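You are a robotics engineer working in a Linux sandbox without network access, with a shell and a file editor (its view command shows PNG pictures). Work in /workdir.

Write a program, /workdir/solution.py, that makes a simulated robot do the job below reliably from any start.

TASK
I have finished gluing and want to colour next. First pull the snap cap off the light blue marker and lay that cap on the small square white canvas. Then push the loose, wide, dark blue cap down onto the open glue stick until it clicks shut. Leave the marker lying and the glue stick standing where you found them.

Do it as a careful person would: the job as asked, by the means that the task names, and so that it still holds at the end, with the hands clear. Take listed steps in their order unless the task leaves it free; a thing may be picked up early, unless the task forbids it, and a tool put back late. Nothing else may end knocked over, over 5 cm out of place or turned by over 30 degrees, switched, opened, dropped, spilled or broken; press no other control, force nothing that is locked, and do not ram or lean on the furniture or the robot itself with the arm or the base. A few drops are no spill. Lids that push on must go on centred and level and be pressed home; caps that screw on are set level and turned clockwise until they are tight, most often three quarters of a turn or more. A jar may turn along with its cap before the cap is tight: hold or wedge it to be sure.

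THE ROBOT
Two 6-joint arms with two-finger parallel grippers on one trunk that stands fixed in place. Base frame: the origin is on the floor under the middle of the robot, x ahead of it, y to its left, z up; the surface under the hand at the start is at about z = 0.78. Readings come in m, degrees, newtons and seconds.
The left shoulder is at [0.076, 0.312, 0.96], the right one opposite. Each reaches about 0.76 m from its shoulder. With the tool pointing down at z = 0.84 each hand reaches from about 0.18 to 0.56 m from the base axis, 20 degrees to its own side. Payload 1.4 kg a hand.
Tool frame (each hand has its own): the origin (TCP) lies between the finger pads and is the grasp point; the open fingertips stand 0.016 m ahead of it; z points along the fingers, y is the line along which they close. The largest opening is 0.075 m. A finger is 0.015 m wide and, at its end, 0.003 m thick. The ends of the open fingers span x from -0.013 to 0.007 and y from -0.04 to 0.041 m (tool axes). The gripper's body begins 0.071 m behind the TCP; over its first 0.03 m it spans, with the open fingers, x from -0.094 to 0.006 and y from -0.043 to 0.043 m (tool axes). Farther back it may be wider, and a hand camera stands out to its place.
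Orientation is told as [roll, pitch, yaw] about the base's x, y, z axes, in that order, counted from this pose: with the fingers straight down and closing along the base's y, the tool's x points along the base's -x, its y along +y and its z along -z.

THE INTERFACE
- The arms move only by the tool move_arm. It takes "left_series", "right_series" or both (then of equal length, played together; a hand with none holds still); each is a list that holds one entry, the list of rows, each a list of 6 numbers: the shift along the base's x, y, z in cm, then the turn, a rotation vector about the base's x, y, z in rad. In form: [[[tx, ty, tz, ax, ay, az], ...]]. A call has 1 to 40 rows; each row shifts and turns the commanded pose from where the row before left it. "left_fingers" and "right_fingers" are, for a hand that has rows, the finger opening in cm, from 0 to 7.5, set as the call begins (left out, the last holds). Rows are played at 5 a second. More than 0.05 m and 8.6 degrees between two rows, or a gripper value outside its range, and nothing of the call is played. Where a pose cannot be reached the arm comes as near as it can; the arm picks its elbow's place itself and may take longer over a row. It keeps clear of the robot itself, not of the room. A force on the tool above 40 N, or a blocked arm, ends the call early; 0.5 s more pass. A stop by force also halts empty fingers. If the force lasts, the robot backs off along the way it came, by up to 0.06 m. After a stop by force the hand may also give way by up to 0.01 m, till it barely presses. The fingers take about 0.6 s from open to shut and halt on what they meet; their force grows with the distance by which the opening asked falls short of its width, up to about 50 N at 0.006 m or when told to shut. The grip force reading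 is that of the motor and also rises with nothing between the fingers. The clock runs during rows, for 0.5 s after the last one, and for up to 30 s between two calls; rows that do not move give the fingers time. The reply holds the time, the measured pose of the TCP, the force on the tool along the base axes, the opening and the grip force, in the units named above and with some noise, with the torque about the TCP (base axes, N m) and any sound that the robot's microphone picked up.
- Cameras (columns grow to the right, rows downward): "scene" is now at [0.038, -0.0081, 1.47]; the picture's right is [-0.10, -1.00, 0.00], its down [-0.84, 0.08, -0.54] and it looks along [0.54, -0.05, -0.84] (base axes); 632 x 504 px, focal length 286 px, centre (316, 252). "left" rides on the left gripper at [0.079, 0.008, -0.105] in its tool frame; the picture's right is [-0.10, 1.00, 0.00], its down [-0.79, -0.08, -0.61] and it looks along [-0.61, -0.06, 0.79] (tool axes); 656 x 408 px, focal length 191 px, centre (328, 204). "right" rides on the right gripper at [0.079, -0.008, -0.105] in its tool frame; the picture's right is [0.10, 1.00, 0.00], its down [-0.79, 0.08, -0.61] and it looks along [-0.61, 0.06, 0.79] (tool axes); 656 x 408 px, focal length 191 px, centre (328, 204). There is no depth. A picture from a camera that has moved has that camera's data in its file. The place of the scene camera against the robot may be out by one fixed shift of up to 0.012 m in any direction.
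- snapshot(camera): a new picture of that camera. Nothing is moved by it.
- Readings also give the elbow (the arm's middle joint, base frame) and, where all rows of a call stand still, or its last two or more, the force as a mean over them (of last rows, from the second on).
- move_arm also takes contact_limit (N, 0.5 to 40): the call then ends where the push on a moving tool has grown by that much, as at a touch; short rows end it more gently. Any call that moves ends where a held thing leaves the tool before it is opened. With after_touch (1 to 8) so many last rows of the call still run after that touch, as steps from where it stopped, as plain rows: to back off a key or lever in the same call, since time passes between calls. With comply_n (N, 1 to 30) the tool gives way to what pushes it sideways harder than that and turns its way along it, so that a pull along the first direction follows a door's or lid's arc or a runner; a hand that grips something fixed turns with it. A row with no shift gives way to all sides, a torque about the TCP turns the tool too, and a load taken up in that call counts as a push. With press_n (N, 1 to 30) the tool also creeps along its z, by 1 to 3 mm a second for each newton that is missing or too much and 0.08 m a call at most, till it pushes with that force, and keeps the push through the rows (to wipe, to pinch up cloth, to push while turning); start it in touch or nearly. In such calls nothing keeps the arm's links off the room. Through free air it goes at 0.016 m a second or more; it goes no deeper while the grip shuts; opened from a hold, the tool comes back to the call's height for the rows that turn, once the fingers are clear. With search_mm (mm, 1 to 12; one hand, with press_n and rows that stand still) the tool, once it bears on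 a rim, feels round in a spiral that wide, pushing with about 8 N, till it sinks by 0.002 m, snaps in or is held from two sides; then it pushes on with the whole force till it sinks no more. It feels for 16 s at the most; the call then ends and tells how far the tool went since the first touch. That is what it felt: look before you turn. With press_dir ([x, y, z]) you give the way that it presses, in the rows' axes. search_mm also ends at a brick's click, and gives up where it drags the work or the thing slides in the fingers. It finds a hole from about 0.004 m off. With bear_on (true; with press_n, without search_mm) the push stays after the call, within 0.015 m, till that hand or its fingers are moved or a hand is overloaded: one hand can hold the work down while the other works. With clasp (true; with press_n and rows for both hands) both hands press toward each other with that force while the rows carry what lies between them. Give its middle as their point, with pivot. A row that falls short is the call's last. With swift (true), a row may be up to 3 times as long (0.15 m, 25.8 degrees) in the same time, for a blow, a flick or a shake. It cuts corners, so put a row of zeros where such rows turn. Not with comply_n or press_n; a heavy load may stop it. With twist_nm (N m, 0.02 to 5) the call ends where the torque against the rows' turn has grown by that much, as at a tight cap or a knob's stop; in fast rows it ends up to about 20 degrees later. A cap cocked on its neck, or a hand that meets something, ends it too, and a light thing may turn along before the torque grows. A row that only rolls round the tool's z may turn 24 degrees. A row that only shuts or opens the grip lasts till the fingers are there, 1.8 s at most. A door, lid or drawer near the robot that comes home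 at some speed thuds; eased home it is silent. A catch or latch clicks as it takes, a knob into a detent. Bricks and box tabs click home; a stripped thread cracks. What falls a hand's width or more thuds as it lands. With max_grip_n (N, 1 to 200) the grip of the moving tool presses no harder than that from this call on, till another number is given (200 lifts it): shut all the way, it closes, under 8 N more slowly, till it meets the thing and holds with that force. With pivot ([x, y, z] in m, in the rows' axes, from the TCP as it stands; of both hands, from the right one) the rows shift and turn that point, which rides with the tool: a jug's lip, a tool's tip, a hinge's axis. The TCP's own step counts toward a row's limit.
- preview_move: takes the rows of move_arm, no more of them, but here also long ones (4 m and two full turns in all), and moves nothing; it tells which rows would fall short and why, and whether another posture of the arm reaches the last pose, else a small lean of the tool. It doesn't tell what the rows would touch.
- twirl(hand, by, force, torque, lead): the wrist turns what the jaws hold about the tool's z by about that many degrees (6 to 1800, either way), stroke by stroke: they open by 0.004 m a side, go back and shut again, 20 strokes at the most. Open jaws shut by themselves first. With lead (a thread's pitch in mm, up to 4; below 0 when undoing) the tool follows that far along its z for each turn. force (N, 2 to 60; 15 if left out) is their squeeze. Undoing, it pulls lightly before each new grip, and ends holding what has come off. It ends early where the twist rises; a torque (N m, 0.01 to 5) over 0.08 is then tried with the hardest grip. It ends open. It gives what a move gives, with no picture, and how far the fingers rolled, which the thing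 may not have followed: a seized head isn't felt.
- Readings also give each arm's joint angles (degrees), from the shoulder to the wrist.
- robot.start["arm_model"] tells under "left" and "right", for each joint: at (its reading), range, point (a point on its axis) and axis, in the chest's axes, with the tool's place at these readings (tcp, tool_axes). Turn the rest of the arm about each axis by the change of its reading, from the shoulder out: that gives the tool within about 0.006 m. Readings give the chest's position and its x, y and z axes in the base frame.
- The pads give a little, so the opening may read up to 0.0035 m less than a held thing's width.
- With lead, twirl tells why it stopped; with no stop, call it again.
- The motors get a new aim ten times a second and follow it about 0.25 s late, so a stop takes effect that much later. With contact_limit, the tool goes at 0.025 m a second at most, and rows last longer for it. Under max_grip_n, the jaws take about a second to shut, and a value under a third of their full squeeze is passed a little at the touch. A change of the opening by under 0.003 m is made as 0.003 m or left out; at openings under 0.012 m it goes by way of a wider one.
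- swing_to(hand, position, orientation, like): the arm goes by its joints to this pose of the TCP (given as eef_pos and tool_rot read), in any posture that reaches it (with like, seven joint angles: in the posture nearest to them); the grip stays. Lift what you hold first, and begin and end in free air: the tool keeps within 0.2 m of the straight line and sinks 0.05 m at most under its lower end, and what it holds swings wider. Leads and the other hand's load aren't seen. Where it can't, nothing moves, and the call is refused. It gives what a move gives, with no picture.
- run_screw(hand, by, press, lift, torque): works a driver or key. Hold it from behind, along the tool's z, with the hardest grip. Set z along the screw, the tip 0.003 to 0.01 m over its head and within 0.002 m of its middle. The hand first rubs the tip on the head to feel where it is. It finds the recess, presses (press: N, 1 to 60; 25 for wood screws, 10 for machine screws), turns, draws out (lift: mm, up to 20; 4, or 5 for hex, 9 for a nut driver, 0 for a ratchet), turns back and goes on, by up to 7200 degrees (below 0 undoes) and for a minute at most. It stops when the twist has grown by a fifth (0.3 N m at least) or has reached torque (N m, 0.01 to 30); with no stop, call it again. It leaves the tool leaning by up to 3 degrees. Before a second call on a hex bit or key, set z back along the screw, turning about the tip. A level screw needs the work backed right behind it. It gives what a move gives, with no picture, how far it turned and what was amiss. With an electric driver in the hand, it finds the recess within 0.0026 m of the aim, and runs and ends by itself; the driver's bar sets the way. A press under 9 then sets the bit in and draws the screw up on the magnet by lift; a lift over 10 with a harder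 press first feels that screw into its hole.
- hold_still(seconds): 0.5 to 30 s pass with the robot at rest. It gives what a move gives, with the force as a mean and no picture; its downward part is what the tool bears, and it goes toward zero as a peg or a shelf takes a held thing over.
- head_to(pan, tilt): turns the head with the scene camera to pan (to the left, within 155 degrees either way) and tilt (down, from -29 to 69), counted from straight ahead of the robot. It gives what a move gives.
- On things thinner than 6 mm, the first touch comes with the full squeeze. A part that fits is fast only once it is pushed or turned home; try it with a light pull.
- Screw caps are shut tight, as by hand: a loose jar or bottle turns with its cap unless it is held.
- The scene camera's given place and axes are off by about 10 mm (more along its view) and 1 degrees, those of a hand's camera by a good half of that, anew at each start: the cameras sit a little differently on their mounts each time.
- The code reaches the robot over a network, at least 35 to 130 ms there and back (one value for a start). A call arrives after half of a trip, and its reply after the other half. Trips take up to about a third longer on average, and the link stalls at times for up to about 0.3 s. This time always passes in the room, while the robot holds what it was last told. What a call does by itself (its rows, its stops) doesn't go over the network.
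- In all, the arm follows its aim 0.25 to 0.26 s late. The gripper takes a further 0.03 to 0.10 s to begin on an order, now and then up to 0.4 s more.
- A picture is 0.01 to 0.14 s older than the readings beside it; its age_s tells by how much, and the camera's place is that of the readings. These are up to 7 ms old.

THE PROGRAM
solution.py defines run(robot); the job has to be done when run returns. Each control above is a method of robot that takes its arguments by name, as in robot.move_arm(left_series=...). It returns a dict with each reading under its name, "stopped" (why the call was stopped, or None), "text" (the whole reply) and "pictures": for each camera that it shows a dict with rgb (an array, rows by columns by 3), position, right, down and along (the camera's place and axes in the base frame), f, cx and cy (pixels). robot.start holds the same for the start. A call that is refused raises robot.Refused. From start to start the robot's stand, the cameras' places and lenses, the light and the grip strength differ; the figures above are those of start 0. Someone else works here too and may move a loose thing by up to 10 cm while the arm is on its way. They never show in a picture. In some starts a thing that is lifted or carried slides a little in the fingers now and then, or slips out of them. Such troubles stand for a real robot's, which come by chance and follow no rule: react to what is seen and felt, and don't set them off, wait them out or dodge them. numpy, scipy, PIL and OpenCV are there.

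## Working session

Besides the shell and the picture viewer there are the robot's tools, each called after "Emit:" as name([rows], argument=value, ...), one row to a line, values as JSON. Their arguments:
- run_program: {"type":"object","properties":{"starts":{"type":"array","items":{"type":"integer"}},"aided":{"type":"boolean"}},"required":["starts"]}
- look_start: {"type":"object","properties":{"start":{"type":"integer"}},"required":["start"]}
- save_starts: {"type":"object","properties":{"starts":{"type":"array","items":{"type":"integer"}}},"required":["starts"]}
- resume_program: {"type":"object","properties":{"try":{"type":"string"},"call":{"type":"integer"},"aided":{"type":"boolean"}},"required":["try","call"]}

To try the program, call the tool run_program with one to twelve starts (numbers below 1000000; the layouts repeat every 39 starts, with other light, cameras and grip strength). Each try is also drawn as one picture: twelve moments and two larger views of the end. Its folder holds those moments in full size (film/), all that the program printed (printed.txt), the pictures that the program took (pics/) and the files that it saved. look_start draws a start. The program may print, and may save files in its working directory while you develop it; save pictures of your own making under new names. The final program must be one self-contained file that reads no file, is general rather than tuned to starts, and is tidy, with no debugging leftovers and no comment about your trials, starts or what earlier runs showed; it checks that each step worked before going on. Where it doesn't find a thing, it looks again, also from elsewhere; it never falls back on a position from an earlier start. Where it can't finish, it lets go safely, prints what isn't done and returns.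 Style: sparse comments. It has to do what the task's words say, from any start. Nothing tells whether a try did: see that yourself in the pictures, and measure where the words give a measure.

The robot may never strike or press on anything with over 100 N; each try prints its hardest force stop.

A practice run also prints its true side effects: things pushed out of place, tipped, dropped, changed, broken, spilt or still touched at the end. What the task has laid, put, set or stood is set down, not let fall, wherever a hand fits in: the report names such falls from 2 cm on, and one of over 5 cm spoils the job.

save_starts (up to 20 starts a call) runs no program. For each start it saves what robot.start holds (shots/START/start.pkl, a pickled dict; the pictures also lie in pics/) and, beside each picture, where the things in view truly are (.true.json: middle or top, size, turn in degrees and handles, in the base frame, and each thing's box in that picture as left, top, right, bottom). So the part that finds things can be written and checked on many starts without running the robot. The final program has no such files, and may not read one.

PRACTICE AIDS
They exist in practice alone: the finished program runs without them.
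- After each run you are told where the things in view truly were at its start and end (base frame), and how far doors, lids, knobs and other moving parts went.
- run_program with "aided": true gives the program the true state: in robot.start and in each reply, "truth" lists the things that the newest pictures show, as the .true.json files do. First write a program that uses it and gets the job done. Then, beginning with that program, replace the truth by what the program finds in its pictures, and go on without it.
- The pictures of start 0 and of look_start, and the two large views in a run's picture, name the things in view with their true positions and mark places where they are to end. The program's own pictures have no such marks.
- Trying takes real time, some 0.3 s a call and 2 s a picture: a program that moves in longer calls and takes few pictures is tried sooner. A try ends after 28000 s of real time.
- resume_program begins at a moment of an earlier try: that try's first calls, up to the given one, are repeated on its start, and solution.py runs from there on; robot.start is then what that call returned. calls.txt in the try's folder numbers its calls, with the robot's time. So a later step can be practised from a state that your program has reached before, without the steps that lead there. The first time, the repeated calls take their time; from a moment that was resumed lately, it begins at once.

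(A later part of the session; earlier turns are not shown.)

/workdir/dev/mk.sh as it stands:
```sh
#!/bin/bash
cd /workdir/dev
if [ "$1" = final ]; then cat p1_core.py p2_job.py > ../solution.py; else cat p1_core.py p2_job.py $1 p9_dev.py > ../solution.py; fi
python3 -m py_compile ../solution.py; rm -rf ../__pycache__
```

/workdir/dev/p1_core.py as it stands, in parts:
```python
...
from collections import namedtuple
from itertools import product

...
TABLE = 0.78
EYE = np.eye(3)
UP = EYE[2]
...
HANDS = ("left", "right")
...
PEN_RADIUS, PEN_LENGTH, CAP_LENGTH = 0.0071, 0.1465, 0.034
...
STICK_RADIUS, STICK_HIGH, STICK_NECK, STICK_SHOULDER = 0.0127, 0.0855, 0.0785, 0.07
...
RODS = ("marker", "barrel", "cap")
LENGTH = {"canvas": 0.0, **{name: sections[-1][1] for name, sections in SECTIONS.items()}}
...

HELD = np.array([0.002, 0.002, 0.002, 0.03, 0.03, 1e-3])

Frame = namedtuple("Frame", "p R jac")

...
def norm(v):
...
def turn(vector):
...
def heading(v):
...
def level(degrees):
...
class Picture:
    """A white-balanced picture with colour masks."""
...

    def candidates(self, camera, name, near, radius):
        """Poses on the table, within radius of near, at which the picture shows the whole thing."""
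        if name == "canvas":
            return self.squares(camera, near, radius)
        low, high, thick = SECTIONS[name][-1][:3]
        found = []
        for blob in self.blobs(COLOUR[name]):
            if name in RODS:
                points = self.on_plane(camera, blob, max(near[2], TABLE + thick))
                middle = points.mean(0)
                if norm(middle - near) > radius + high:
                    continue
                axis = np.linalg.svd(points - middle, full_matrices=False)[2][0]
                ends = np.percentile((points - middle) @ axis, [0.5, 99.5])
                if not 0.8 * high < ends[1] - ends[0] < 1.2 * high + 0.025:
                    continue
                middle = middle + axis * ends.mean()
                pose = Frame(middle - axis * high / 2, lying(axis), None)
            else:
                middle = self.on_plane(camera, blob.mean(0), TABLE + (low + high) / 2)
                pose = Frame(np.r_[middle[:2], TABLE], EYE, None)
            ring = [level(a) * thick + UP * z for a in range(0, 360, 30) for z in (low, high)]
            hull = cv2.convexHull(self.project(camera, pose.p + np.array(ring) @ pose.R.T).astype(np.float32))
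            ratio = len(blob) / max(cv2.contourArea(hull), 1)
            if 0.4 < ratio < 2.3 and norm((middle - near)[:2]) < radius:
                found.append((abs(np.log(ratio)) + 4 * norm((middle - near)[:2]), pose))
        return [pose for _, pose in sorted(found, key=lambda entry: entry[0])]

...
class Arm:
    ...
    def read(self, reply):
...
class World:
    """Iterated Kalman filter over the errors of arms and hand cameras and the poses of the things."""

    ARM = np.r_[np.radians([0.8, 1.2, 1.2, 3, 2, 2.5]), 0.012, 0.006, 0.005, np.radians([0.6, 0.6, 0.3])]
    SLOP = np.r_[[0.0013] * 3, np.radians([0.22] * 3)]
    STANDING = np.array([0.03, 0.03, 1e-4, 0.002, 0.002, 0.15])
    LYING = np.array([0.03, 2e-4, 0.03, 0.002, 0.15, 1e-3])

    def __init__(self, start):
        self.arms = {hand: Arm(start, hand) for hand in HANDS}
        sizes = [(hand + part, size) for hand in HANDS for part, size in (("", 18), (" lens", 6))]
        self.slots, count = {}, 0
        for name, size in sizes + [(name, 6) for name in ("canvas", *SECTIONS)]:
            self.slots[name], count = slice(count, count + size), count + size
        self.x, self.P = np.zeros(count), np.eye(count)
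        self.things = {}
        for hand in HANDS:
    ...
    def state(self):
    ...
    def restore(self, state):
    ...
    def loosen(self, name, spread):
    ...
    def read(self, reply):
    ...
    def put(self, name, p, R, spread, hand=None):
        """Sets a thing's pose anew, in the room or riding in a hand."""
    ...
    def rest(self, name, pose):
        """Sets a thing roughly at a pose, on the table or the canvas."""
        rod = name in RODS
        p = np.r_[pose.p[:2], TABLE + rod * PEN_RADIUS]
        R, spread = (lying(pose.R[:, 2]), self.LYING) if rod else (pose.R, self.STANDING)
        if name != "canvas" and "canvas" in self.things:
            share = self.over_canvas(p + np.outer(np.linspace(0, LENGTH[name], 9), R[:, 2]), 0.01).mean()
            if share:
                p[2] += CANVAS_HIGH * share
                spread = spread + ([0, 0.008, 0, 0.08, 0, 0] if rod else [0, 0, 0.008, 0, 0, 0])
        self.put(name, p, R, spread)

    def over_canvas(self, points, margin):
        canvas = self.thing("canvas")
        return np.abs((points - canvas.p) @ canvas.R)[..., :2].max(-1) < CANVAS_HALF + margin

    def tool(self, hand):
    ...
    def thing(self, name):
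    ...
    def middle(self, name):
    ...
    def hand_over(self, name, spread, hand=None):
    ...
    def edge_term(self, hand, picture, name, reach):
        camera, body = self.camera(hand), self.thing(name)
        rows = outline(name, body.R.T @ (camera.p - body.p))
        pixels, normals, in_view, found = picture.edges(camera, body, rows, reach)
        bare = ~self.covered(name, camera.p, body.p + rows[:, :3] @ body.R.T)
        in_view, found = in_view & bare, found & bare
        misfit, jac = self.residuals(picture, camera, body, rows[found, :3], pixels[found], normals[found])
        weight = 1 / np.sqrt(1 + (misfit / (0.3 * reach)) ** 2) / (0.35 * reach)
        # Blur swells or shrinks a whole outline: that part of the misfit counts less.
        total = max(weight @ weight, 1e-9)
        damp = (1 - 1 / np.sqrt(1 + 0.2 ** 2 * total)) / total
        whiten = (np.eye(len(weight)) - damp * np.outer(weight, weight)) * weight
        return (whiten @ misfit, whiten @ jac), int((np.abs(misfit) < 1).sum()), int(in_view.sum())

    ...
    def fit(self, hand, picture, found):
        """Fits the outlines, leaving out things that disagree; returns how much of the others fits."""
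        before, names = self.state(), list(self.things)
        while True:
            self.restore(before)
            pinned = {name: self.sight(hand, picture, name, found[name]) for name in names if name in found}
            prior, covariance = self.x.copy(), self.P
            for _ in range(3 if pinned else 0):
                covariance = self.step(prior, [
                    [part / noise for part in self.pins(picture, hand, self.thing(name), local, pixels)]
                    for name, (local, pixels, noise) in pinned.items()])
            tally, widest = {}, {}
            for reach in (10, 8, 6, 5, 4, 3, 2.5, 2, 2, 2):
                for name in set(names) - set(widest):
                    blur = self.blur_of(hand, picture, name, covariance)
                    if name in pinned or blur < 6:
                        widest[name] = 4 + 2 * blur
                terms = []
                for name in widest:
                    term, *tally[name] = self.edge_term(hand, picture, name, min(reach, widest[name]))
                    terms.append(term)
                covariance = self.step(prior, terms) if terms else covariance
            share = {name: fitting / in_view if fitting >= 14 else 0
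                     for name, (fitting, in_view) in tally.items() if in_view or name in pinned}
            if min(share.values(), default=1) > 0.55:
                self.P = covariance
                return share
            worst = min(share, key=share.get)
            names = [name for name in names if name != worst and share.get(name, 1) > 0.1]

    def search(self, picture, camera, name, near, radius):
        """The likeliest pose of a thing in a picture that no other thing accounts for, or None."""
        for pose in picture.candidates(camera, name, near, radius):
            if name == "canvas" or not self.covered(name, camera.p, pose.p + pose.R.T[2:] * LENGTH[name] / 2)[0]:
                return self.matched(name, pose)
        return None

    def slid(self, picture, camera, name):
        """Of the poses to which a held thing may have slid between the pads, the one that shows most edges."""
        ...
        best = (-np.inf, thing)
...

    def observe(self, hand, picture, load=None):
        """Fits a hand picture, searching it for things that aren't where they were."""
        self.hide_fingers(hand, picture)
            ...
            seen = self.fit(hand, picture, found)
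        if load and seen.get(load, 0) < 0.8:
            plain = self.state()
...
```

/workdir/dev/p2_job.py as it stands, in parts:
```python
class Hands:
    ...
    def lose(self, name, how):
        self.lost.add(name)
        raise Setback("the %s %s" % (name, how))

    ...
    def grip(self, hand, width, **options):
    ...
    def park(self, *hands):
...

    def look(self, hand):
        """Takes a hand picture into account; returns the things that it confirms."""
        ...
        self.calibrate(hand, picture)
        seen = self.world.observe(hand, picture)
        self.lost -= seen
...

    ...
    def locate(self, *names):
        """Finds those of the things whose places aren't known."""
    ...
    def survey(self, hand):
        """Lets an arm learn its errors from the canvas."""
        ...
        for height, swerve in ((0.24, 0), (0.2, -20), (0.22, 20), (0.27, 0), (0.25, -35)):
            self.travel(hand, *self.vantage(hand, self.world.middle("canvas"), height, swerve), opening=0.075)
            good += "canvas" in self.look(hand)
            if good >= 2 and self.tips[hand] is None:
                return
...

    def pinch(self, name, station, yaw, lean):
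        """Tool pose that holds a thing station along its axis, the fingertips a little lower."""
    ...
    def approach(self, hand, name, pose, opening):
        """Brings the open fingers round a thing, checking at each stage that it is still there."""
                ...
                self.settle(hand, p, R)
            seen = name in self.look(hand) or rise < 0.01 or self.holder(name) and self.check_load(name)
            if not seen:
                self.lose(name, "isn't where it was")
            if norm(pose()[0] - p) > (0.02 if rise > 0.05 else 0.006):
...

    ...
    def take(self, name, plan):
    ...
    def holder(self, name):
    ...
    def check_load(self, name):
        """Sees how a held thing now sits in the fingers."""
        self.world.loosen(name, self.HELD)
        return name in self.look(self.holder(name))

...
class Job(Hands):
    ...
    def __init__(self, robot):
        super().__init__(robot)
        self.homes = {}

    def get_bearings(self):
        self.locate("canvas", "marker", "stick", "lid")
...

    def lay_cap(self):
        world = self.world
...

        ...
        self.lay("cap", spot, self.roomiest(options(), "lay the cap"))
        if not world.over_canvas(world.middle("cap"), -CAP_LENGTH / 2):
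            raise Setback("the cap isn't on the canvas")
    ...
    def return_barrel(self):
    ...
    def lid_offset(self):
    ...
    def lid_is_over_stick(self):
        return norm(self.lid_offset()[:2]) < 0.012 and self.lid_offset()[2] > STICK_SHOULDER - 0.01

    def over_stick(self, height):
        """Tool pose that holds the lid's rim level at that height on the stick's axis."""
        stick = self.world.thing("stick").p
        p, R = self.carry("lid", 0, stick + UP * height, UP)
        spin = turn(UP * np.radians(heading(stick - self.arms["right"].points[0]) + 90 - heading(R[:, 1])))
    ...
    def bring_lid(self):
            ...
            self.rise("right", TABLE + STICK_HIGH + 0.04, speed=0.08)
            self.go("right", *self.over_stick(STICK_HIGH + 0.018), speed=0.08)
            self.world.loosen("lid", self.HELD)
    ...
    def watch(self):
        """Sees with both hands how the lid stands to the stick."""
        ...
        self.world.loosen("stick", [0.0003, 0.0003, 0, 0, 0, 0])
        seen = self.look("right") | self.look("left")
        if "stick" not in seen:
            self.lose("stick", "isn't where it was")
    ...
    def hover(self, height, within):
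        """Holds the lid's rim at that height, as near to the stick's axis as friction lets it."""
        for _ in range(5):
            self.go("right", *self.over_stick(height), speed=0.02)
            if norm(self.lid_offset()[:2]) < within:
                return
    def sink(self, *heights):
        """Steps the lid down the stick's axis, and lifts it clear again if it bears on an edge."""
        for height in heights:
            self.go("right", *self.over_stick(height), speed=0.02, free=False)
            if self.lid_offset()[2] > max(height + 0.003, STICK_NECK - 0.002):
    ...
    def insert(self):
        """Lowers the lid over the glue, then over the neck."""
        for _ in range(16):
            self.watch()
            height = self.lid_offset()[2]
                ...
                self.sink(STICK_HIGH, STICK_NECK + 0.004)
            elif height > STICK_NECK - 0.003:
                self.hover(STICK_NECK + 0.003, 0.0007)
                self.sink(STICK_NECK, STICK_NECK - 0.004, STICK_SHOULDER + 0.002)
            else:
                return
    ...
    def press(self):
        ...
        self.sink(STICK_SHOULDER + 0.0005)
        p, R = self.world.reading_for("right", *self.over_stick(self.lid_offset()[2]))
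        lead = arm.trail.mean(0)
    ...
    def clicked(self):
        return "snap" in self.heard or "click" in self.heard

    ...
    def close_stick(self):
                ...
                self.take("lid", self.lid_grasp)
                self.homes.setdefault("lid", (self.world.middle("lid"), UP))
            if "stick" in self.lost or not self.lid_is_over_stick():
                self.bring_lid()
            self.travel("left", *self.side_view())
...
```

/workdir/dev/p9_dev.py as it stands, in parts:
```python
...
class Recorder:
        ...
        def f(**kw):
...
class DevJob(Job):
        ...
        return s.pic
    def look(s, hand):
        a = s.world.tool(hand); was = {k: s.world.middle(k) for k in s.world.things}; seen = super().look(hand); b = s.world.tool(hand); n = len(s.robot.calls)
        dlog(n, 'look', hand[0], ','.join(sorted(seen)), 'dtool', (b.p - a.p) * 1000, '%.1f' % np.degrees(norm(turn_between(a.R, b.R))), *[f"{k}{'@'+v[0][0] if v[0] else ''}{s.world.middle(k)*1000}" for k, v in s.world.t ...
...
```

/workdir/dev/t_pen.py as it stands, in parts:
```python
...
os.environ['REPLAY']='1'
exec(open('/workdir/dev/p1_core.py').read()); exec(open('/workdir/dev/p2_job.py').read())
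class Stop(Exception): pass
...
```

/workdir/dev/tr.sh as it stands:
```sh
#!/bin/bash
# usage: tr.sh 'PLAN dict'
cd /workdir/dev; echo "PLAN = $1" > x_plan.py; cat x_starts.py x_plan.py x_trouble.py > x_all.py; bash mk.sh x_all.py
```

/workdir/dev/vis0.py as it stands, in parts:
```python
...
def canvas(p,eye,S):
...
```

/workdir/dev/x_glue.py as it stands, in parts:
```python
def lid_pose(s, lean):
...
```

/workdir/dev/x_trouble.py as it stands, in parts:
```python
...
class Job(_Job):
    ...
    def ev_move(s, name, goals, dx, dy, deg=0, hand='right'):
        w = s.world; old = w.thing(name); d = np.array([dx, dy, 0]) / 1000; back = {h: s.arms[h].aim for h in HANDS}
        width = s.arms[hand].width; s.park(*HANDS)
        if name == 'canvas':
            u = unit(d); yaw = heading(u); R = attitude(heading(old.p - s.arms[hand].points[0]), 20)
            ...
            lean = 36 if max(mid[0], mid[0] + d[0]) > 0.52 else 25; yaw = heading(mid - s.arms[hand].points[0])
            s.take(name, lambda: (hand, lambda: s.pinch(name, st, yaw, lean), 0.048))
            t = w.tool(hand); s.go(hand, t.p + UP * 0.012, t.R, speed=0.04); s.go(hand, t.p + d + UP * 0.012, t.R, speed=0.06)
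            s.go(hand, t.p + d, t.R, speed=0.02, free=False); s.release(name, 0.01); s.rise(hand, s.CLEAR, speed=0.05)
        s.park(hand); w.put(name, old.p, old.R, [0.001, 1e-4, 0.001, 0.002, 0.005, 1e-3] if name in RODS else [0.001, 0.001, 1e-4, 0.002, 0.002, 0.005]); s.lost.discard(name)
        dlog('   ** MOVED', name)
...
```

View /workdir/view/a.png

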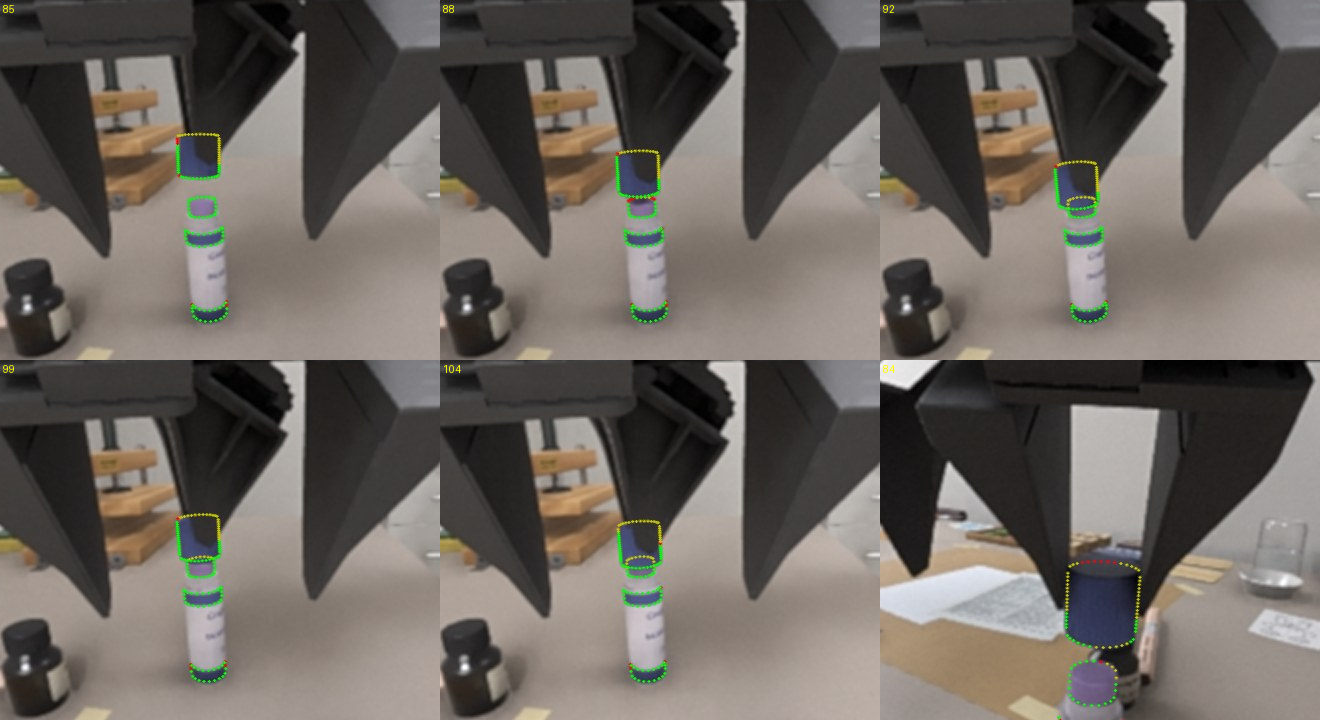

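```bash
cd /workdir; python3 - <<'E'
p='dev/p1_core.py'; s=open(p).read()
def rep(a,b):
    global s
    assert s.count(a)==1,(s.count(a),a)
    s=s.replace(a,b)
rep("        return (whiten @ misfit, whiten @ jac), int((np.abs(misfit) < 1).sum()), int(in_view.sum())",
    "        return (whiten @ misfit, whiten @ jac), np.abs(misfit), in_view.sum()")
rep("returns how much of the others fits","returns how well each of the others fits")
rep('''            share = {name: fitting / in_view if fitting >= 14 else 0
                     for name, (fitting, in_view) in tally.items() if in_view or name in pinned}
''','''            share = {name: (misfit < 1).sum() / in_view if (misfit < 1).sum() >= 14 else 0
                     for name, (misfit, in_view) in tally.items() if in_view or name in pinned}
''')
rep("                return share\n","                return {name: np.exp(-2 * tally[name][0] ** 2).sum() for name in share}\n")
i=s.index("    def slid(self"); j=s.index("    def observe(self")
s=s[:i]+'''    def slide(self, name, angle):
        """Supposes that a held thing has swung by about that angle between the pads, and shifted a little."""
        hand, p, R = self.things[name]
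        pad, spin, slot = UP * 0.011, turn([0, np.radians(angle), 0]), self.slots[name]
        self.things[name] = hand, pad + spin @ (p - pad), spin @ R
        ways = np.kron(np.eye(2), R.T) @ np.array([np.r_[0.003, 0, 0, 0, 0, 0], np.r_[0, 0, 0.003, 0, 0, 0],
                                                   0.08 * np.r_[np.cross(EYE[1], p - pad), EYE[1]]]).T
        self.P[slot, slot] += ways @ ways.T

'''+s[j:]
i=s.index("        if load and seen.get(load, 0) < 0.8:")
s=s[:i]+'''        best = (1.15 * seen.get(load, 0), seen, self.state())
        for angle in (0, 7, -7, 14, -14) if load else ():
            self.restore(before)
            self.slide(load, angle)
            seen = self.fit(hand, picture, found)
            if seen.get(load, 0) > best[0]:
                best = (seen[load], seen, self.state())
        self.restore(best[2])
        return set(best[1])
'''
rep('''        """Fits a hand picture, searching it for things that aren't where they were."""''',
    '''        """Fits a hand picture, searching it for things that have been moved and for a load that has slid."""''')
open(p,'w').write(s)
E
cat > dev/t_slide.py <<'E'
import pickle,sys,glob,os,copy,time
exec(open('/workdir/dev/p1_core.py').read()); exec(open('/workdir/dev/p2_job.py').read())
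np.set_printoptions(precision=1,suppress=True,linewidth=200)
def slide(w,name,dx,dz,deg):
    hand,p,R=w.things[name]; r=turn([0,np.radians(deg),0]); c=np.array([0,0,0.011])
    w.things[name]=(hand,c+r@(p-c)+[dx/1000,0,dz/1000],r@R)
def rel(w,name):
    t=w.tool(w.things[name][0]); b=w.thing(name); return t.R.T@(b.p+b.R[:,2]*(LENGTH[name] if name in RODS else 0)-t.p), t.R.T@b.R[:,2]
def kind(e):
    st=e['stack']; w=e['world']
    if 'watch' in st: return 'lid'
    if 'approach' in st and w.load('left')=='marker': return 'marker'
    if 'check_load' in st and w.load(e['hand'])!='cap': return w.load(e['hand'])
def diff(a,b): return '%.1f/%.0f'%(1000*norm(a[0]-b[0]),np.degrees(norm(a[1]-b[1])))
def normal(f):
    out=[]
    for e in pickle.load(open(f,'rb')):
        name=kind(e)
        if not name: continue
        w=copy.deepcopy(e['world']); s0=w.observe(e['hand'],Picture(e['shot'])); a=rel(w,name)
        w=copy.deepcopy(e['world']); w.observe(e['hand'],Picture(e['shot']),name); b=rel(w,name)
        if norm(a[0]-b[0])>1e-6: out.append('%s%s%s k%d %s'%(name[0],e['hand'][0],'' if name in s0 else '!',e['k'],diff(a,b)))
    return f[-7:-4]+' '+' | '.join(out)
def slides(f):
    L=pickle.load(open(f,'rb')); out=[]; rng=np.random.default_rng(int(f[-7:-4])); done=set()
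    for i,e in enumerate(L):
        name=kind(e)
        if not name or 'lift' in e['stack'] or (name,e['hand']) in done or name=='lid' and e['hand']=='left': continue
        done.add((name,e['hand']))
        def go(pert,load):
            w=copy.deepcopy(e['world'])
            if pert is not None: slide(w,name,*pert)
            if 'approach' in e['stack']: w.loosen(name,HELD)
            seen=w.observe(e['hand'],Picture(e['shot']),None if name=='lid' else load)
            if name=='lid': seen=w.observe('left',Picture(L[i+1]['shot']),load)
            return rel(w,name),name in seen
        ref,_=go(None,None); row=name+' '+e['hand']
        for k in range(3):
            pert=np.r_[rng.uniform(-5,5,2),rng.uniform(-15,15 if name=='lid' else 4)]; row+=' | %3.0f: '%pert[2]
            for load in (None,name):
                r,ok=go(pert,load); row+=' %s%s'%('' if ok else '!',diff(r,ref))
        out.append(row)
    return '\n'.join(out)
if __name__=='__main__':
    import multiprocessing as mp
    print('\n'.join(mp.Pool(2).map(globals()[sys.argv[1]],sorted(glob.glob('/tmp/looks_012*'))[:int(sys.argv[2])])))
E
export OMP_NUM_THREADS=1 OPENBLAS_NUM_THREADS=1; time python3 dev/t_slide.py normal 12;  python3 dev/t_slide.py slides 6 | sort
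```

```text
100 mr k35 4.7/2
101 mr k34 0.6/0 | bl k53 4.5/3
102 mr k36 25.6/14 | mr k39 1.4/1 | lr k83 1.6/6
103 mr k31 8.7/8 | mr k35 1.2/0 | ll k80 1.2/3 | lr k84 1.9/9 | ll k85 0.6/5
104 
105 lr k83 0.4/3
106 
107 bl k53 9.7/5 | bl k55 6.5/3
108 mr k38 4.7/2 | mr k40 2.9/1 | lr k87 1.3/1
109 mr! k38 10.9/5 | bl! k57 6.7/4
110 mr k32 2.4/2 | mr k38 1.0/2 | bl k55 4.7/3 | lr k82 0.8/5
111 bl k56 9.6/5 | lr k78 3.5/3 | lr! k84 1.8/9 | lr k87 0.9/6 | lr k107 2.7/8
barrel left |   2:  5.2/2 5.2/2 | -14:  !22.8/14 3.7/1 | -13:  !18.4/13 4.8/3
barrel left |   4:  6.1/4 6.1/4 |  -9:  15.5/8 3.0/1 |  -2:  2.6/2 2.6/2
barrel left |  -1:  2.0/1 2.0/1 |  -8:  11.8/7 1.2/0 |  -1:  3.3/1 3.3/1
barrel left |  -4:  7.4/4 7.4/4 | -14:  21.4/13 4.2/3 | -11:  !16.6/12 !16.6/12
barrel left |  -5:  !14.3/8 6.0/3 | -10:  !25.7/13 4.7/3 |  -2:  !5.1/5 4.0/2
barrel left | -11:  !15.0/13 7.7/5 |  -8:  !12.6/9 6.3/2 | -12:  !20.8/13 5.5/3
lid right |   4:  0.3/2 0.3/2 |   3:  0.3/2 0.2/2 |   4:  0.4/2 0.3/1
lid right |  -0:  1.3/3 1.3/3 |  14:  !6.0/13 0.6/1 |  -6:  3.0/6 0.7/2
lid right |  10:  0.8/5 0.4/1 |  -4:  2.0/5 0.3/1 |  -1:  0.3/0 0.3/0
lid right |  10:  1.3/7 0.5/1 |  14:  1.3/10 0.5/1 |  -1:  0.3/1 0.3/1
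lid right | -11:  1.3/8 0.4/0 |  -7:  1.1/6 0.6/1 |  10:  1.5/4 1.5/4
lid right | -15:  !7.9/14 0.9/3 |  -7:  0.6/6 1.0/5 |  -8:  0.8/5 1.1/5
marker left |   1:  1.3/0 1.3/0 |  -6:  12.7/6 0.8/0 |   4:  1.8/0 1.8/0
marker left |  -0:  2.4/0 2.4/0 |   3:  2.1/0 2.1/0 |   3:  3.0/1 3.0/1
marker left | -10:  21.9/9 0.2/0 |  -4:  6.5/3 3.9/1 |  -2:  2.1/0 2.1/0
marker left | -11:  !20.8/11 0.0/0 |  -1:  0.6/0 0.6/0 |  -3:  0.5/0 0.5/0
marker left | -12:  25.6/10 0.7/0 | -13:  !22.3/12 5.3/2 |  -2:  1.8/1 1.8/1
marker left | -13:  !24.2/13 1.5/0 | -11:  25.8/11 0.7/0 |  -3:  9.0/3 9.0/3
marker right |  -1:  0.9/0 0.9/0 |  -9:  11.9/8 16.4/14 | -14:  22.2/9 4.9/1
marker right |  -1:  2.3/0 2.3/0 |  -9:  11.6/4 3.3/0 |  -6:  8.2/4 0.5/0
marker right |  -2:  4.5/2 4.5/2 |   2:  2.0/2 2.0/2 |  -8:  10.7/6 1.8/1
marker right |  -5:  8.5/3 8.5/3 | -11:  15.3/7 7.7/3 | -10:  15.5/7 1.1/0
marker right |  -8:  11.9/4 2.5/0 |   3:  3.5/1 3.5/1 | -12:  10.0/9 11.3/12
marker right | -10:  11.5/7 11.5/7 |  -4:  3.3/3 3.3/3 |  -5:  5.6/5 5.6/5
real	2m21.588s
user	4m27.562s
sys	0m2.329s
```

```bash
cd /workdir; python3 - <<'E'
def edit(p,pairs):
    s=open(p).read()
    for a,b in pairs:
        assert s.count(a)==1,(s.count(a),a)
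        s=s.replace(a,b)
    open(p,'w').write(s)
edit('dev/p1_core.py',[
('''HELD = np.array([0.002, 0.002, 0.002, 0.03, 0.03, 1e-3])

''',''),
('''    def candidates(self, camera, name, near, radius):
        """Poses on the table, within radius of near, at which the picture shows the whole thing."""''',
'''    def candidates(self, camera, name, near, radius, floor=TABLE):
        """Poses at rest, within radius of near, at which the picture shows the whole thing."""'''),
('''TABLE + (low + high) / 2)
                pose = Frame(np.r_[middle[:2], TABLE], EYE, None)''','''floor + (low + high) / 2)
                pose = Frame(np.r_[middle[:2], floor], EYE, None)'''),
('''        """Sets a thing roughly at a pose, on the table or the canvas."""
        rod = name in RODS
''','''        """Sets a thing roughly at a pose, on the table, the canvas or the stick."""
        if name == "lid" and self.over_stick(pose.p):
            self.put(name, self.thing("stick").p + UP * (STICK_SHOULDER + 0.004), EYE, self.PERCHED)
            return
        rod = name in RODS
'''),
('''    def over_canvas(self''','''    def over_stick(self, point):
        if "stick" not in self.things:
            return False
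        offset = point - self.thing("stick").p
        return norm(offset[:2]) < 0.012 and offset[2] > STICK_SHOULDER - 0.01

    def over_canvas(self'''),
('''    LYING = np.array([0.03, 2e-4, 0.03, 0.002, 0.15, 1e-3])
''','''    LYING = np.array([0.03, 2e-4, 0.03, 0.002, 0.15, 1e-3])
    PERCHED = np.array([0.002, 0.002, 0.005, 0.08, 0.08, 1e-3])
'''),
('''        for pose in picture.candidates(camera, name, near, radius):
''','''        if name == "lid" and "stick" in self.things:
            foot = self.thing("stick").p
            top = foot + UP * (STICK_SHOULDER + 0.004)
            if picture.candidates(camera, name, top, 0.03, top[2]) and not picture.candidates(camera, "stick", foot, 0.03):
                return Frame(top, EYE, None)
        for pose in picture.candidates(camera, name, near, radius):
'''),
])
edit('dev/p2_job.py',[
('''        self.lost.add(name)
        raise''','''        if not self.holder(name):
            self.lost.add(name)
        raise'''),
('''    def look(self, hand):''','''    def look(self, hand, load=None):'''),
('''self.world.observe(hand, picture)''','''self.world.observe(hand, picture, load)'''),
('''height, swerve), opening=0.075)''','''height, swerve))'''),
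('''            seen = name in self.look(hand) or rise < 0.01 or self.holder(name) and self.check_load(name)
            if not seen:
''','''            sure = rise < 0.01 or self.holder(name) and self.check_load(name)
            if name not in self.look(hand) and not sure:
'''),
('''        return name in self.look(self.holder(name))''','''        return name in self.look(self.holder(name), name if name in ("marker", "barrel") else None)'''),
('''    def lay_cap(self):''','''    def check_canvas(self, hand):
        if "canvas" not in self.look(hand):
            self.return_barrel()
            self.locate("canvas")
            self.survey(hand)

    def lay_cap(self):'''),
('''        self.look(hand)
        spot, yaw''','''        self.check_canvas(hand)
        spot, yaw'''),
('''        if not world.over_canvas(world.middle("cap"), -CAP_LENGTH / 2):''','''        self.check_canvas(hand)
        if not world.over_canvas(world.middle("cap"), -CAP_LENGTH / 2):'''),
('''        return norm(self.lid_offset()[:2]) < 0.012 and self.lid_offset()[2] > STICK_SHOULDER - 0.01''',
'''        return self.world.over_stick(self.world.thing("lid").p)'''),
('''    def over_stick(self, height):
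        """Tool pose that holds the lid's rim level at that height on the stick's axis."""
        stick = self.world.thing("stick").p
''','''    def lid_pose(self, height):
        """Tool pose that holds the lid's rim level at that height on the stick's axis."""
        stick = self.world.thing("stick").p + self.nudge
'''),
('''*self.over_stick(STICK_HIGH + 0.018)''','''*self.lid_pose(STICK_HIGH + 0.018)'''),
('''*self.over_stick(height), speed=0.02)
            if norm(self.lid_offset()[:2]) < within:''','''*self.lid_pose(height), speed=0.02)
            if norm((self.lid_offset() - self.nudge)[:2]) < within:'''),
('''*self.over_stick(height), speed=0.02, free''','''*self.lid_pose(height), speed=0.02, free'''),
('''*self.over_stick(self.lid_offset()[2])''','''*self.lid_pose(self.lid_offset()[2])'''),
('''self.look("right") | self.look("left")
        if "stick" not in seen''','''self.look("right") | self.look("left", "lid")
        if "stick" not in seen'''),
('''        self.homes = {}
''','''        self.homes = {}
        self.nudge = np.zeros(3)
'''),
('''        """Lowers the lid over the glue, then over the neck."""
        for _ in range(16):
''','''        """Lowers the lid over the glue, then over the neck, feeling round the axis if it catches."""
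        ahead = level(heading(self.world.tool("right").R[:, 2]))
        nudges = cycle(((-0.4, 0), (-1, 0), (0.3, 0), (-0.6, -0.5), (-0.6, 0.5)))
        for _ in range(24):
'''),
('''                self.hover(STICK_NECK + 0.003, 0.0007)
                self.sink(STICK_NECK, STICK_NECK - 0.004, STICK_SHOULDER + 0.002)
''','''                self.nudge = np.array(next(nudges)) @ [ahead, np.cross(UP, ahead)] / 1000
                self.hover(STICK_NECK + 0.003, 0.0007)
                self.sink(STICK_NECK, STICK_NECK - 0.004, STICK_SHOULDER + 0.002)
                self.nudge = np.zeros(3)
'''),
('''        return "snap" in self.heard or "click" in self.heard''','''        return "lid" in self.homes and ("snap" in self.heard or "click" in self.heard)'''),
('''                self.homes.setdefault("lid", (self.world.middle("lid"), UP))
''','''                self.homes.setdefault("lid", (self.world.middle("lid"), UP))
                self.heard = ""
'''),
])
edit('dev/p1_core.py',[("from itertools import product","from itertools import cycle, product")])
edit('dev/p9_dev.py',[("def look(s, hand):","def look(s, hand, *load):"),("seen = super().look(hand);","seen = super().look(hand, *load);")])
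edit('dev/x_trouble.py',[("        width = s.arms[hand].width; s.park(*HANDS)\n","        width = s.arms[hand].width; s.park(*HANDS); saved = w.state()\n"),
("w.put(name, old.p, old.R, [0.001, 1e-4, 0.001, 0.002, 0.005, 1e-3] if name in RODS else [0.001, 0.001, 1e-4, 0.002, 0.002, 0.005]); s.lost.discard(name)","w.restore(saved); s.lost.discard(name)"),
("            s.take(name, lambda: (hand, lambda: s.pinch(name, st, yaw, lean), 0.048))\n","            s.approach(hand, name, lambda: s.pinch(name, st, yaw, lean), 0.048); s.grip(hand, 0, max_grip_n=30); w.hand_over(name, s.HELD, hand)\n")])
E
grep -n "missed the stick" -B12 runs/015_start4/log.txt | cut -c1-180 | tail -14; sed -n '/MOVED/,$p' runs/015_start5/log.txt | grep -E 'press|leave|look' | tail -14 | cut -c1-200
```

```text
76-73 look l stick dtool [-0.3  1.8 -1.9] 0.3 lid@r[476.9 -93.9 792.1]
77-74 t130 approach<clasp<take<ev_move<ri l tcp [448.9  14.4 928.2] lag [-13  33  55] Fz1 w47.9  left hand out of reach, approached as far as the arm can: row 4 (row 4: the arm wou
78-75 look l lid,stick dtool [-0.0  0.4  0.0] 0.0 lid@r[476.9 -93.6 792.1]
79-76 t132 approach<clasp<take<ev_move<ri l tcp [448.8  14.8 928.2] lag [-12  33  79] Fz1 w47.9  left hand out of reach, approached as far as the arm can: row 2 (row 2: the arm wou
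80-77 look l lid,stick dtool [ 0.0 -0.1  0.1] 0.0 lid@r[476.8 -93.6 792.2]
81-78 t134 approach<clasp<take<ev_move<ri l tcp [448.9  14.6 928.1] lag [-9 31 92] Fz0 w47.9  left hand out of reach, approached as far as the arm can: row 2 (row 2: the arm would 
82-79 t136 settle<approach<clasp<take<ev_ l tcp [448.8  14.5 928.0] lag [-8 30 93] Fz1 w47.9  left hand out of reach, approached as far as the arm can: row 8 (row 8: the arm would 
83-80 t139 settle<approach<clasp<take<ev_ l tcp [448.7  14.5 927.9] lag [-7 29 94] Fz1 w47.9  left hand out of reach, approached as far as the arm can: row 9 (row 9: the arm would 
84-81 t141 settle<approach<clasp<take<ev_ l tcp [448.7  14.6 927.8] lag [-7 29 94] Fz1 w47.9  left hand out of reach, approached as far as the arm can: row 8 (row 8: the arm would 
85-82 t143 settle<approach<clasp<take<ev_ l tcp [448.7  14.6 927.6] lag [-7 29 94] Fz1 w47.9  left hand out of reach, approached as far as the arm can: row 10 (row 10: the arm woul
86-83 look l lid,stick dtool [-0.2 -0.1  0.0] 0.0 lid@r[476.7 -93.7 791.9]
87-84 t147 grip<clasp<take<ev_move<rise<l l tcp [448.6  14.6 927.5] lag [ 7  6 17] Fz1 w0.0 
88:   !! SETBACK the fingers missed the stick
105 look l lid,stick dtool [-0.2  1.4 -0.9] 0.2 lid@r[ 620.1 -101.4  894.5] rel [ -2.1  -2.7 102.2]
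111 look r lid,stick dtool [-0.0  0.1  0.2] 0.0 lid@r[624.3 -97.4 887.4] rel [ 2.4  1.8 95.1]
112 look l lid,stick dtool [-0.1  0.1  0.2] 0.0 lid@r[623.9 -97.6 887.6] rel [ 1.9  1.6 95.4]
118 look r lid,stick dtool [-0.4  0.1 -0.2] 0.0 lid@r[620.8 -99.8 873.2] rel [-1.2 -0.7 81.0]
119 look l lid,stick dtool [-0.0 -0.0 -0.0] 0.0 lid@r[621.3 -99.5 872.9] rel [-0.8 -0.5 80.6]
126 look r barrel,lid,stick dtool [-0.7 -1.0 -1.4] 0.2 lid@r[624.4 -98.9 862.1] rel [ 2.2 -0.0 69.9]
127 look l lid,stick dtool [-0.1 -0.5 -0.5] 0.0 lid@r[624.6 -98.8 862.6] rel [ 1.9 -0.2 70.4]
128 t225 sink<press<close_stick r tcp [ 616.3 -102.1  871.4] lag [ 1 -1  6] Fz-0 w25.8  miss [ 1.2 -0.4 -1.0] 0.6
129 t226 press<close_stick r tcp [ 613.0 -103.3  872.1] lag [ 3  0 10] Fz0 w25.8 
130 t227 relax<release<leave_stick<clos r tcp [ 612.6 -104.3  874.9] lag [-1  0  1] Fz-0 w25.8 
131 t229 grip<release<leave_stick<close r tcp [ 612.8 -104.2  875.3] lag [-1  0  1] Fz-2 w50.7 
132 t232 leave_stick<close_stick r tcp [ 592.2 -110.4  918.3] lag [ 2  3 -7] Fz1 w50.7  miss [ 2.0  3.4 -0.5] 0.4
133 look l lid,stick dtool [1.1 0.4 0.2] 0.1 stick[615.5 -98.5 822.7] lid[ 617.8 -101.5  862.0] rel [ 1.9 -3.0 69.8]
134 look r canvas,lid,stick dtool [-0.6 -1.4  0.7] 0.1 lid[615.8 -98.7 863.4] rel [-0.7  0.5 71.1]
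```

```bash
cd /workdir; sed -n '/MOVED/,$p' runs/015_start5/log.txt | grep -E '^(10[5-9]|11[0-9]|12[0-7]) ' | sed 's/<close_stick//' | cut -c1-230
```

```text
105 look l lid,stick dtool [-0.2  1.4 -0.9] 0.2 lid@r[ 620.1 -101.4  894.5] rel [ -2.1  -2.7 102.2]
106 t196 hover<insert r tcp [ 612.3 -101.8  887.7] lag [ -1  -1 -10] Fz0 w25.8  miss [-2.3  0.9 -4.9] 0.9
107 t198 hover<insert r tcp [ 614.3 -101.2  893.7] lag [ 0  0 -6] Fz2 w25.8  miss [-0.3  1.6  1.1] 0.5
108 t199 hover<insert r tcp [ 614.2 -100.5  896.2] lag [-1  2  7] Fz-1 w25.8  miss [-0.4  2.2  3.7] 0.4
109 t201 hover<insert r tcp [ 612.0 -102.3  884.9] lag [-1  2  2] Fz-1 w25.8  miss [-2.6  0.5 -7.6] 0.6
110 t202 hover<insert r tcp [ 616.8 -101.1  897.1] lag [ 1  3 10] Fz-1 w25.8  miss [2.2 1.6 4.5] 0.5
111 look r lid,stick dtool [-0.0  0.1  0.2] 0.0 lid@r[624.3 -97.4 887.4] rel [ 2.4  1.8 95.1]
112 look l lid,stick dtool [-0.1  0.1  0.2] 0.0 lid@r[623.9 -97.6 887.6] rel [ 1.9  1.6 95.4]
113 t206 hover<insert r tcp [ 614.8 -104.0  886.6] lag [0 2 0] Fz0 w25.8  miss [-0.1 -1.5 -5.0] 0.5
114 t207 hover<insert r tcp [ 616.1 -104.4  890.5] lag [ 0 -1 -7] Fz0 w25.8  miss [ 1.2 -1.9 -1.1] 0.3
115 t209 hover<insert r tcp [ 614.7 -102.4  891.0] lag [ 0 -2 -8] Fz-1 w25.8  miss [-0.2  0.2 -0.6] 0.2
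116 t210 sink<insert r tcp [ 613.7 -102.3  887.1] lag [-1 -1 -7] Fz1 w25.8  miss [-1.2  0.2 -0.5] 0.1
117 t211 sink<insert r tcp [ 613.9 -102.9  883.2] lag [-1  1 -6] Fz0 w25.8  miss [-0.9 -0.4 -1.4] 0.2
118 look r lid,stick dtool [-0.4  0.1 -0.2] 0.0 lid@r[620.8 -99.8 873.2] rel [-1.2 -0.7 81.0]
119 look l lid,stick dtool [-0.0 -0.0 -0.0] 0.0 lid@r[621.3 -99.5 872.9] rel [-0.8 -0.5 80.6]
120 t216 hover<insert r tcp [ 615.4 -102.2  886.1] lag [0 2 8] Fz-2 w25.8  miss [0.6 0.1 2.4] 0.3
121 t217 hover<insert r tcp [ 615.6 -102.2  886.1] lag [ 1  2 10] Fz0 w25.8  miss [0.8 0.1 2.4] 0.3
122 t218 hover<insert r tcp [ 614.3 -102.5  882.4] lag [1 2 9] Fz0 w25.8  miss [-0.4 -0.2 -1.3] 0.1
123 t219 sink<insert r tcp [ 614.9 -101.8  882.1] lag [ 2  2 11] Fz2 w25.8  miss [0.2 0.4 1.4] 0.1
124 t220 sink<insert r tcp [ 614.8 -102.3  879.1] lag [ 1  2 10] Fz1 w25.8  miss [ 0.1 -0.1  2.5] 0.2
125 t221 sink<insert r tcp [ 617.3 -101.2  873.2] lag [3 2 5] Fz4 w25.8  heard: snap miss [ 2.6  1.1 -1.0] 0.6
126 look r barrel,lid,stick dtool [-0.7 -1.0 -1.4] 0.2 lid@r[624.4 -98.9 862.1] rel [ 2.2 -0.0 69.9]
127 look l lid,stick dtool [-0.1 -0.5 -0.5] 0.0 lid@r[624.6 -98.8 862.6] rel [ 1.9 -0.2 70.4]
```

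```bash
cd /workdir; python3 - <<'E'
p='dev/p2_job.py'; s=open(p).read()
a='''        for _ in range(24):
            self.watch()
            height = self.lid_offset()[2]
            if height > STICK_HIGH + 0.01:'''
b='''        for _ in range(24):
            self.watch()
            height = self.lid_offset()[2]
            if height < STICK_NECK - 0.003 or self.clicked():
                return
            if height > STICK_HIGH + 0.01:'''
assert a in s; s=s.replace(a,b)
s=s.replace("            elif height > STICK_NECK - 0.003:\n","            else:\n").replace('''                self.nudge = np.zeros(3)
            else:
                return
''','''                self.nudge = np.zeros(3)
''')
open(p,'w').write(s)
E
sed -n '/def insert/,/def press/p' dev/p2_job.py; ls runs/013_start7/ov | tail -3; ls runs/013_start7/pics | tail -12
```

```text
    def insert(self):
        """Lowers the lid over the glue, then over the neck, feeling round the axis if it catches."""
        ahead = level(heading(self.world.tool("right").R[:, 2]))
        nudges = cycle(((-0.4, 0), (-1, 0), (0.3, 0), (-0.6, -0.5), (-0.6, 0.5)))
        for _ in range(24):
            self.watch()
            height = self.lid_offset()[2]
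            if height < STICK_NECK - 0.003 or self.clicked():
                return
            if height > STICK_HIGH + 0.01:
                self.hover(STICK_HIGH + 0.005, 0.0015)
            elif height > STICK_HIGH + 0.001:
                if norm(self.lid_offset()[:2]) > 0.0015:
                    self.hover(STICK_HIGH + 0.004, 0.0015)
                self.sink(STICK_HIGH, STICK_NECK + 0.004)
            else:
                self.nudge = np.array(next(nudges)) @ [ahead, np.cross(UP, ahead)] / 1000
                self.hover(STICK_NECK + 0.003, 0.0007)
                self.sink(STICK_NECK, STICK_NECK - 0.004, STICK_SHOULDER + 0.002)
                self.nudge = np.zeros(3)
        raise Setback("the lid doesn't go over the stick")

    def press(self):
096.jpg
098.jpg
101.jpg
117_right.json
117_right.png
120_right.json
120_right.png
123_right.json
123_right.png
124_left.json
124_left.png
125_right.json
125_right.png
126_scene.json
126_scene.png
```

```bash
cd /workdir; python3 - <<'E'
import pickle,numpy as np,cv2
rows=[]
for st in (7,3,4):
    start,calls=pickle.load(open(f'runs/013_start{st}/calls.pkl','rb'))
    shots=[c[2]['pictures'][c[1]['camera']]['rgb'] for c in calls if c[0]=='snapshot' and c[1]['camera']=='right'][-4:-1]
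    rows.append(np.hstack([cv2.resize(s[::-1,::-1][230:350,255:400],None,fx=3,fy=3,interpolation=cv2.INTER_CUBIC) for s in shots]))
cv2.imwrite('view/a.png',np.vstack(rows)[...,::-1])
E
```

```text
(no output)
```

View /workdir/view/a.png

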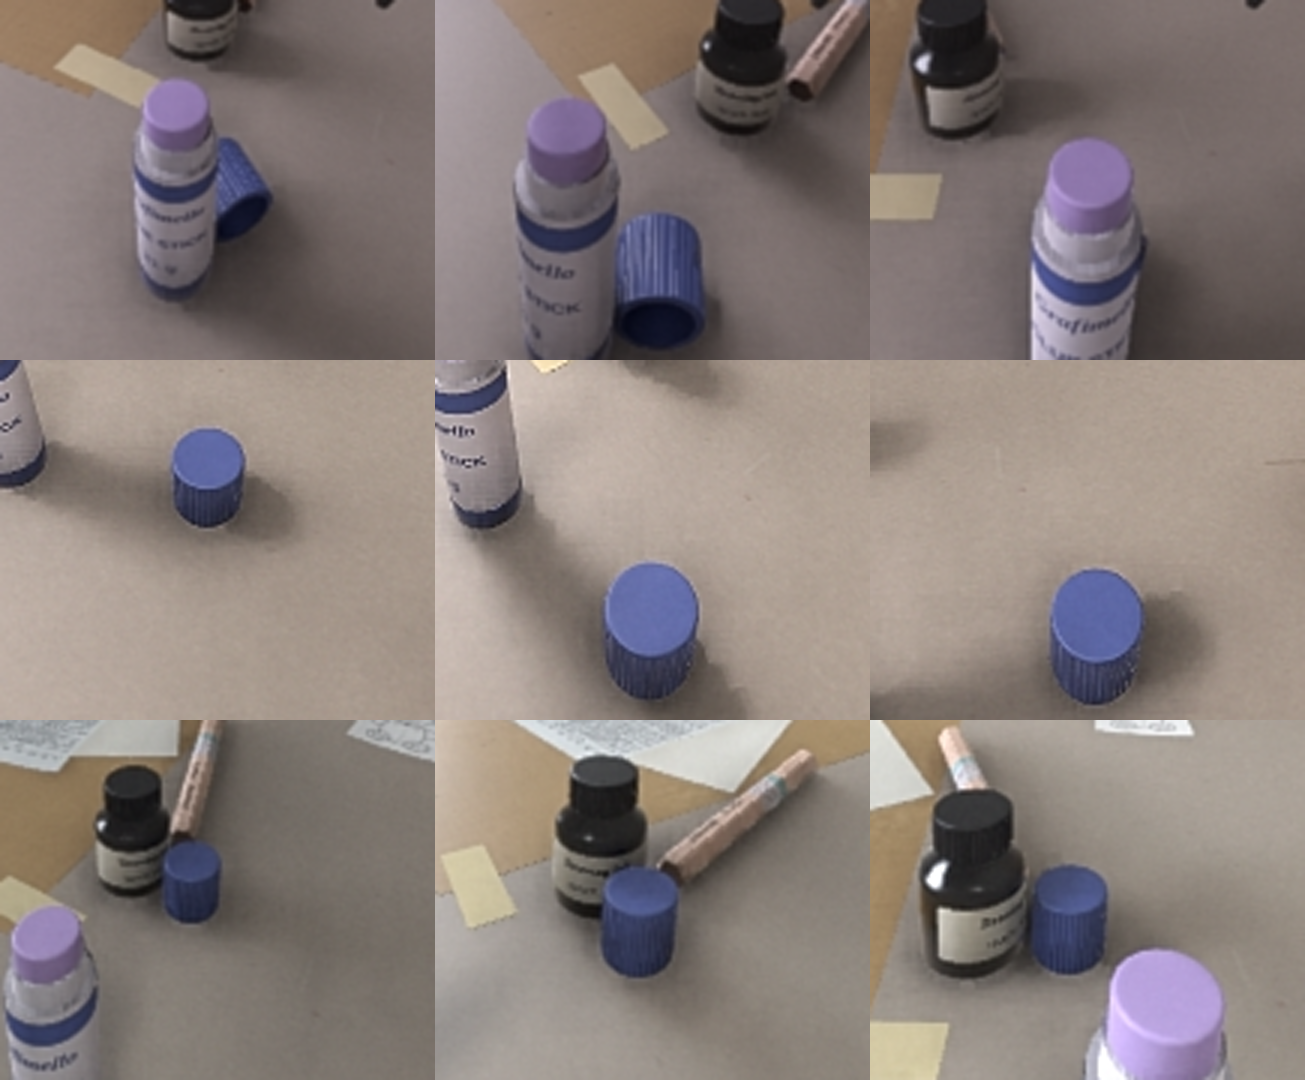

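```bash
cd /workdir; bash dev/tr.sh '{0:[("drop","lid","insert",1,0)],1:[("drop","lid","insert",2,0)],2:[("drop","lid","insert",4,0)],3:[("drop","lid","bring_lid",2,0.5)],4:[("move","stick","close_stick<approach",1,-50,70)],6:[("move","canvas","uncap<approach",1,-40,-80)],7:[("move","canvas","uncap<convey",1,-30,-70)],8:[("slide","marker","uncap<convey",1,3,3,-13),("slide","lid","insert",3,-2,-3,-9)],9:[("slide","lid","bring_lid",2,3,3,8),("slide","marker","uncap<approach<clasp",9,0,-3,-9)]}'
```

```text
(no output)
```

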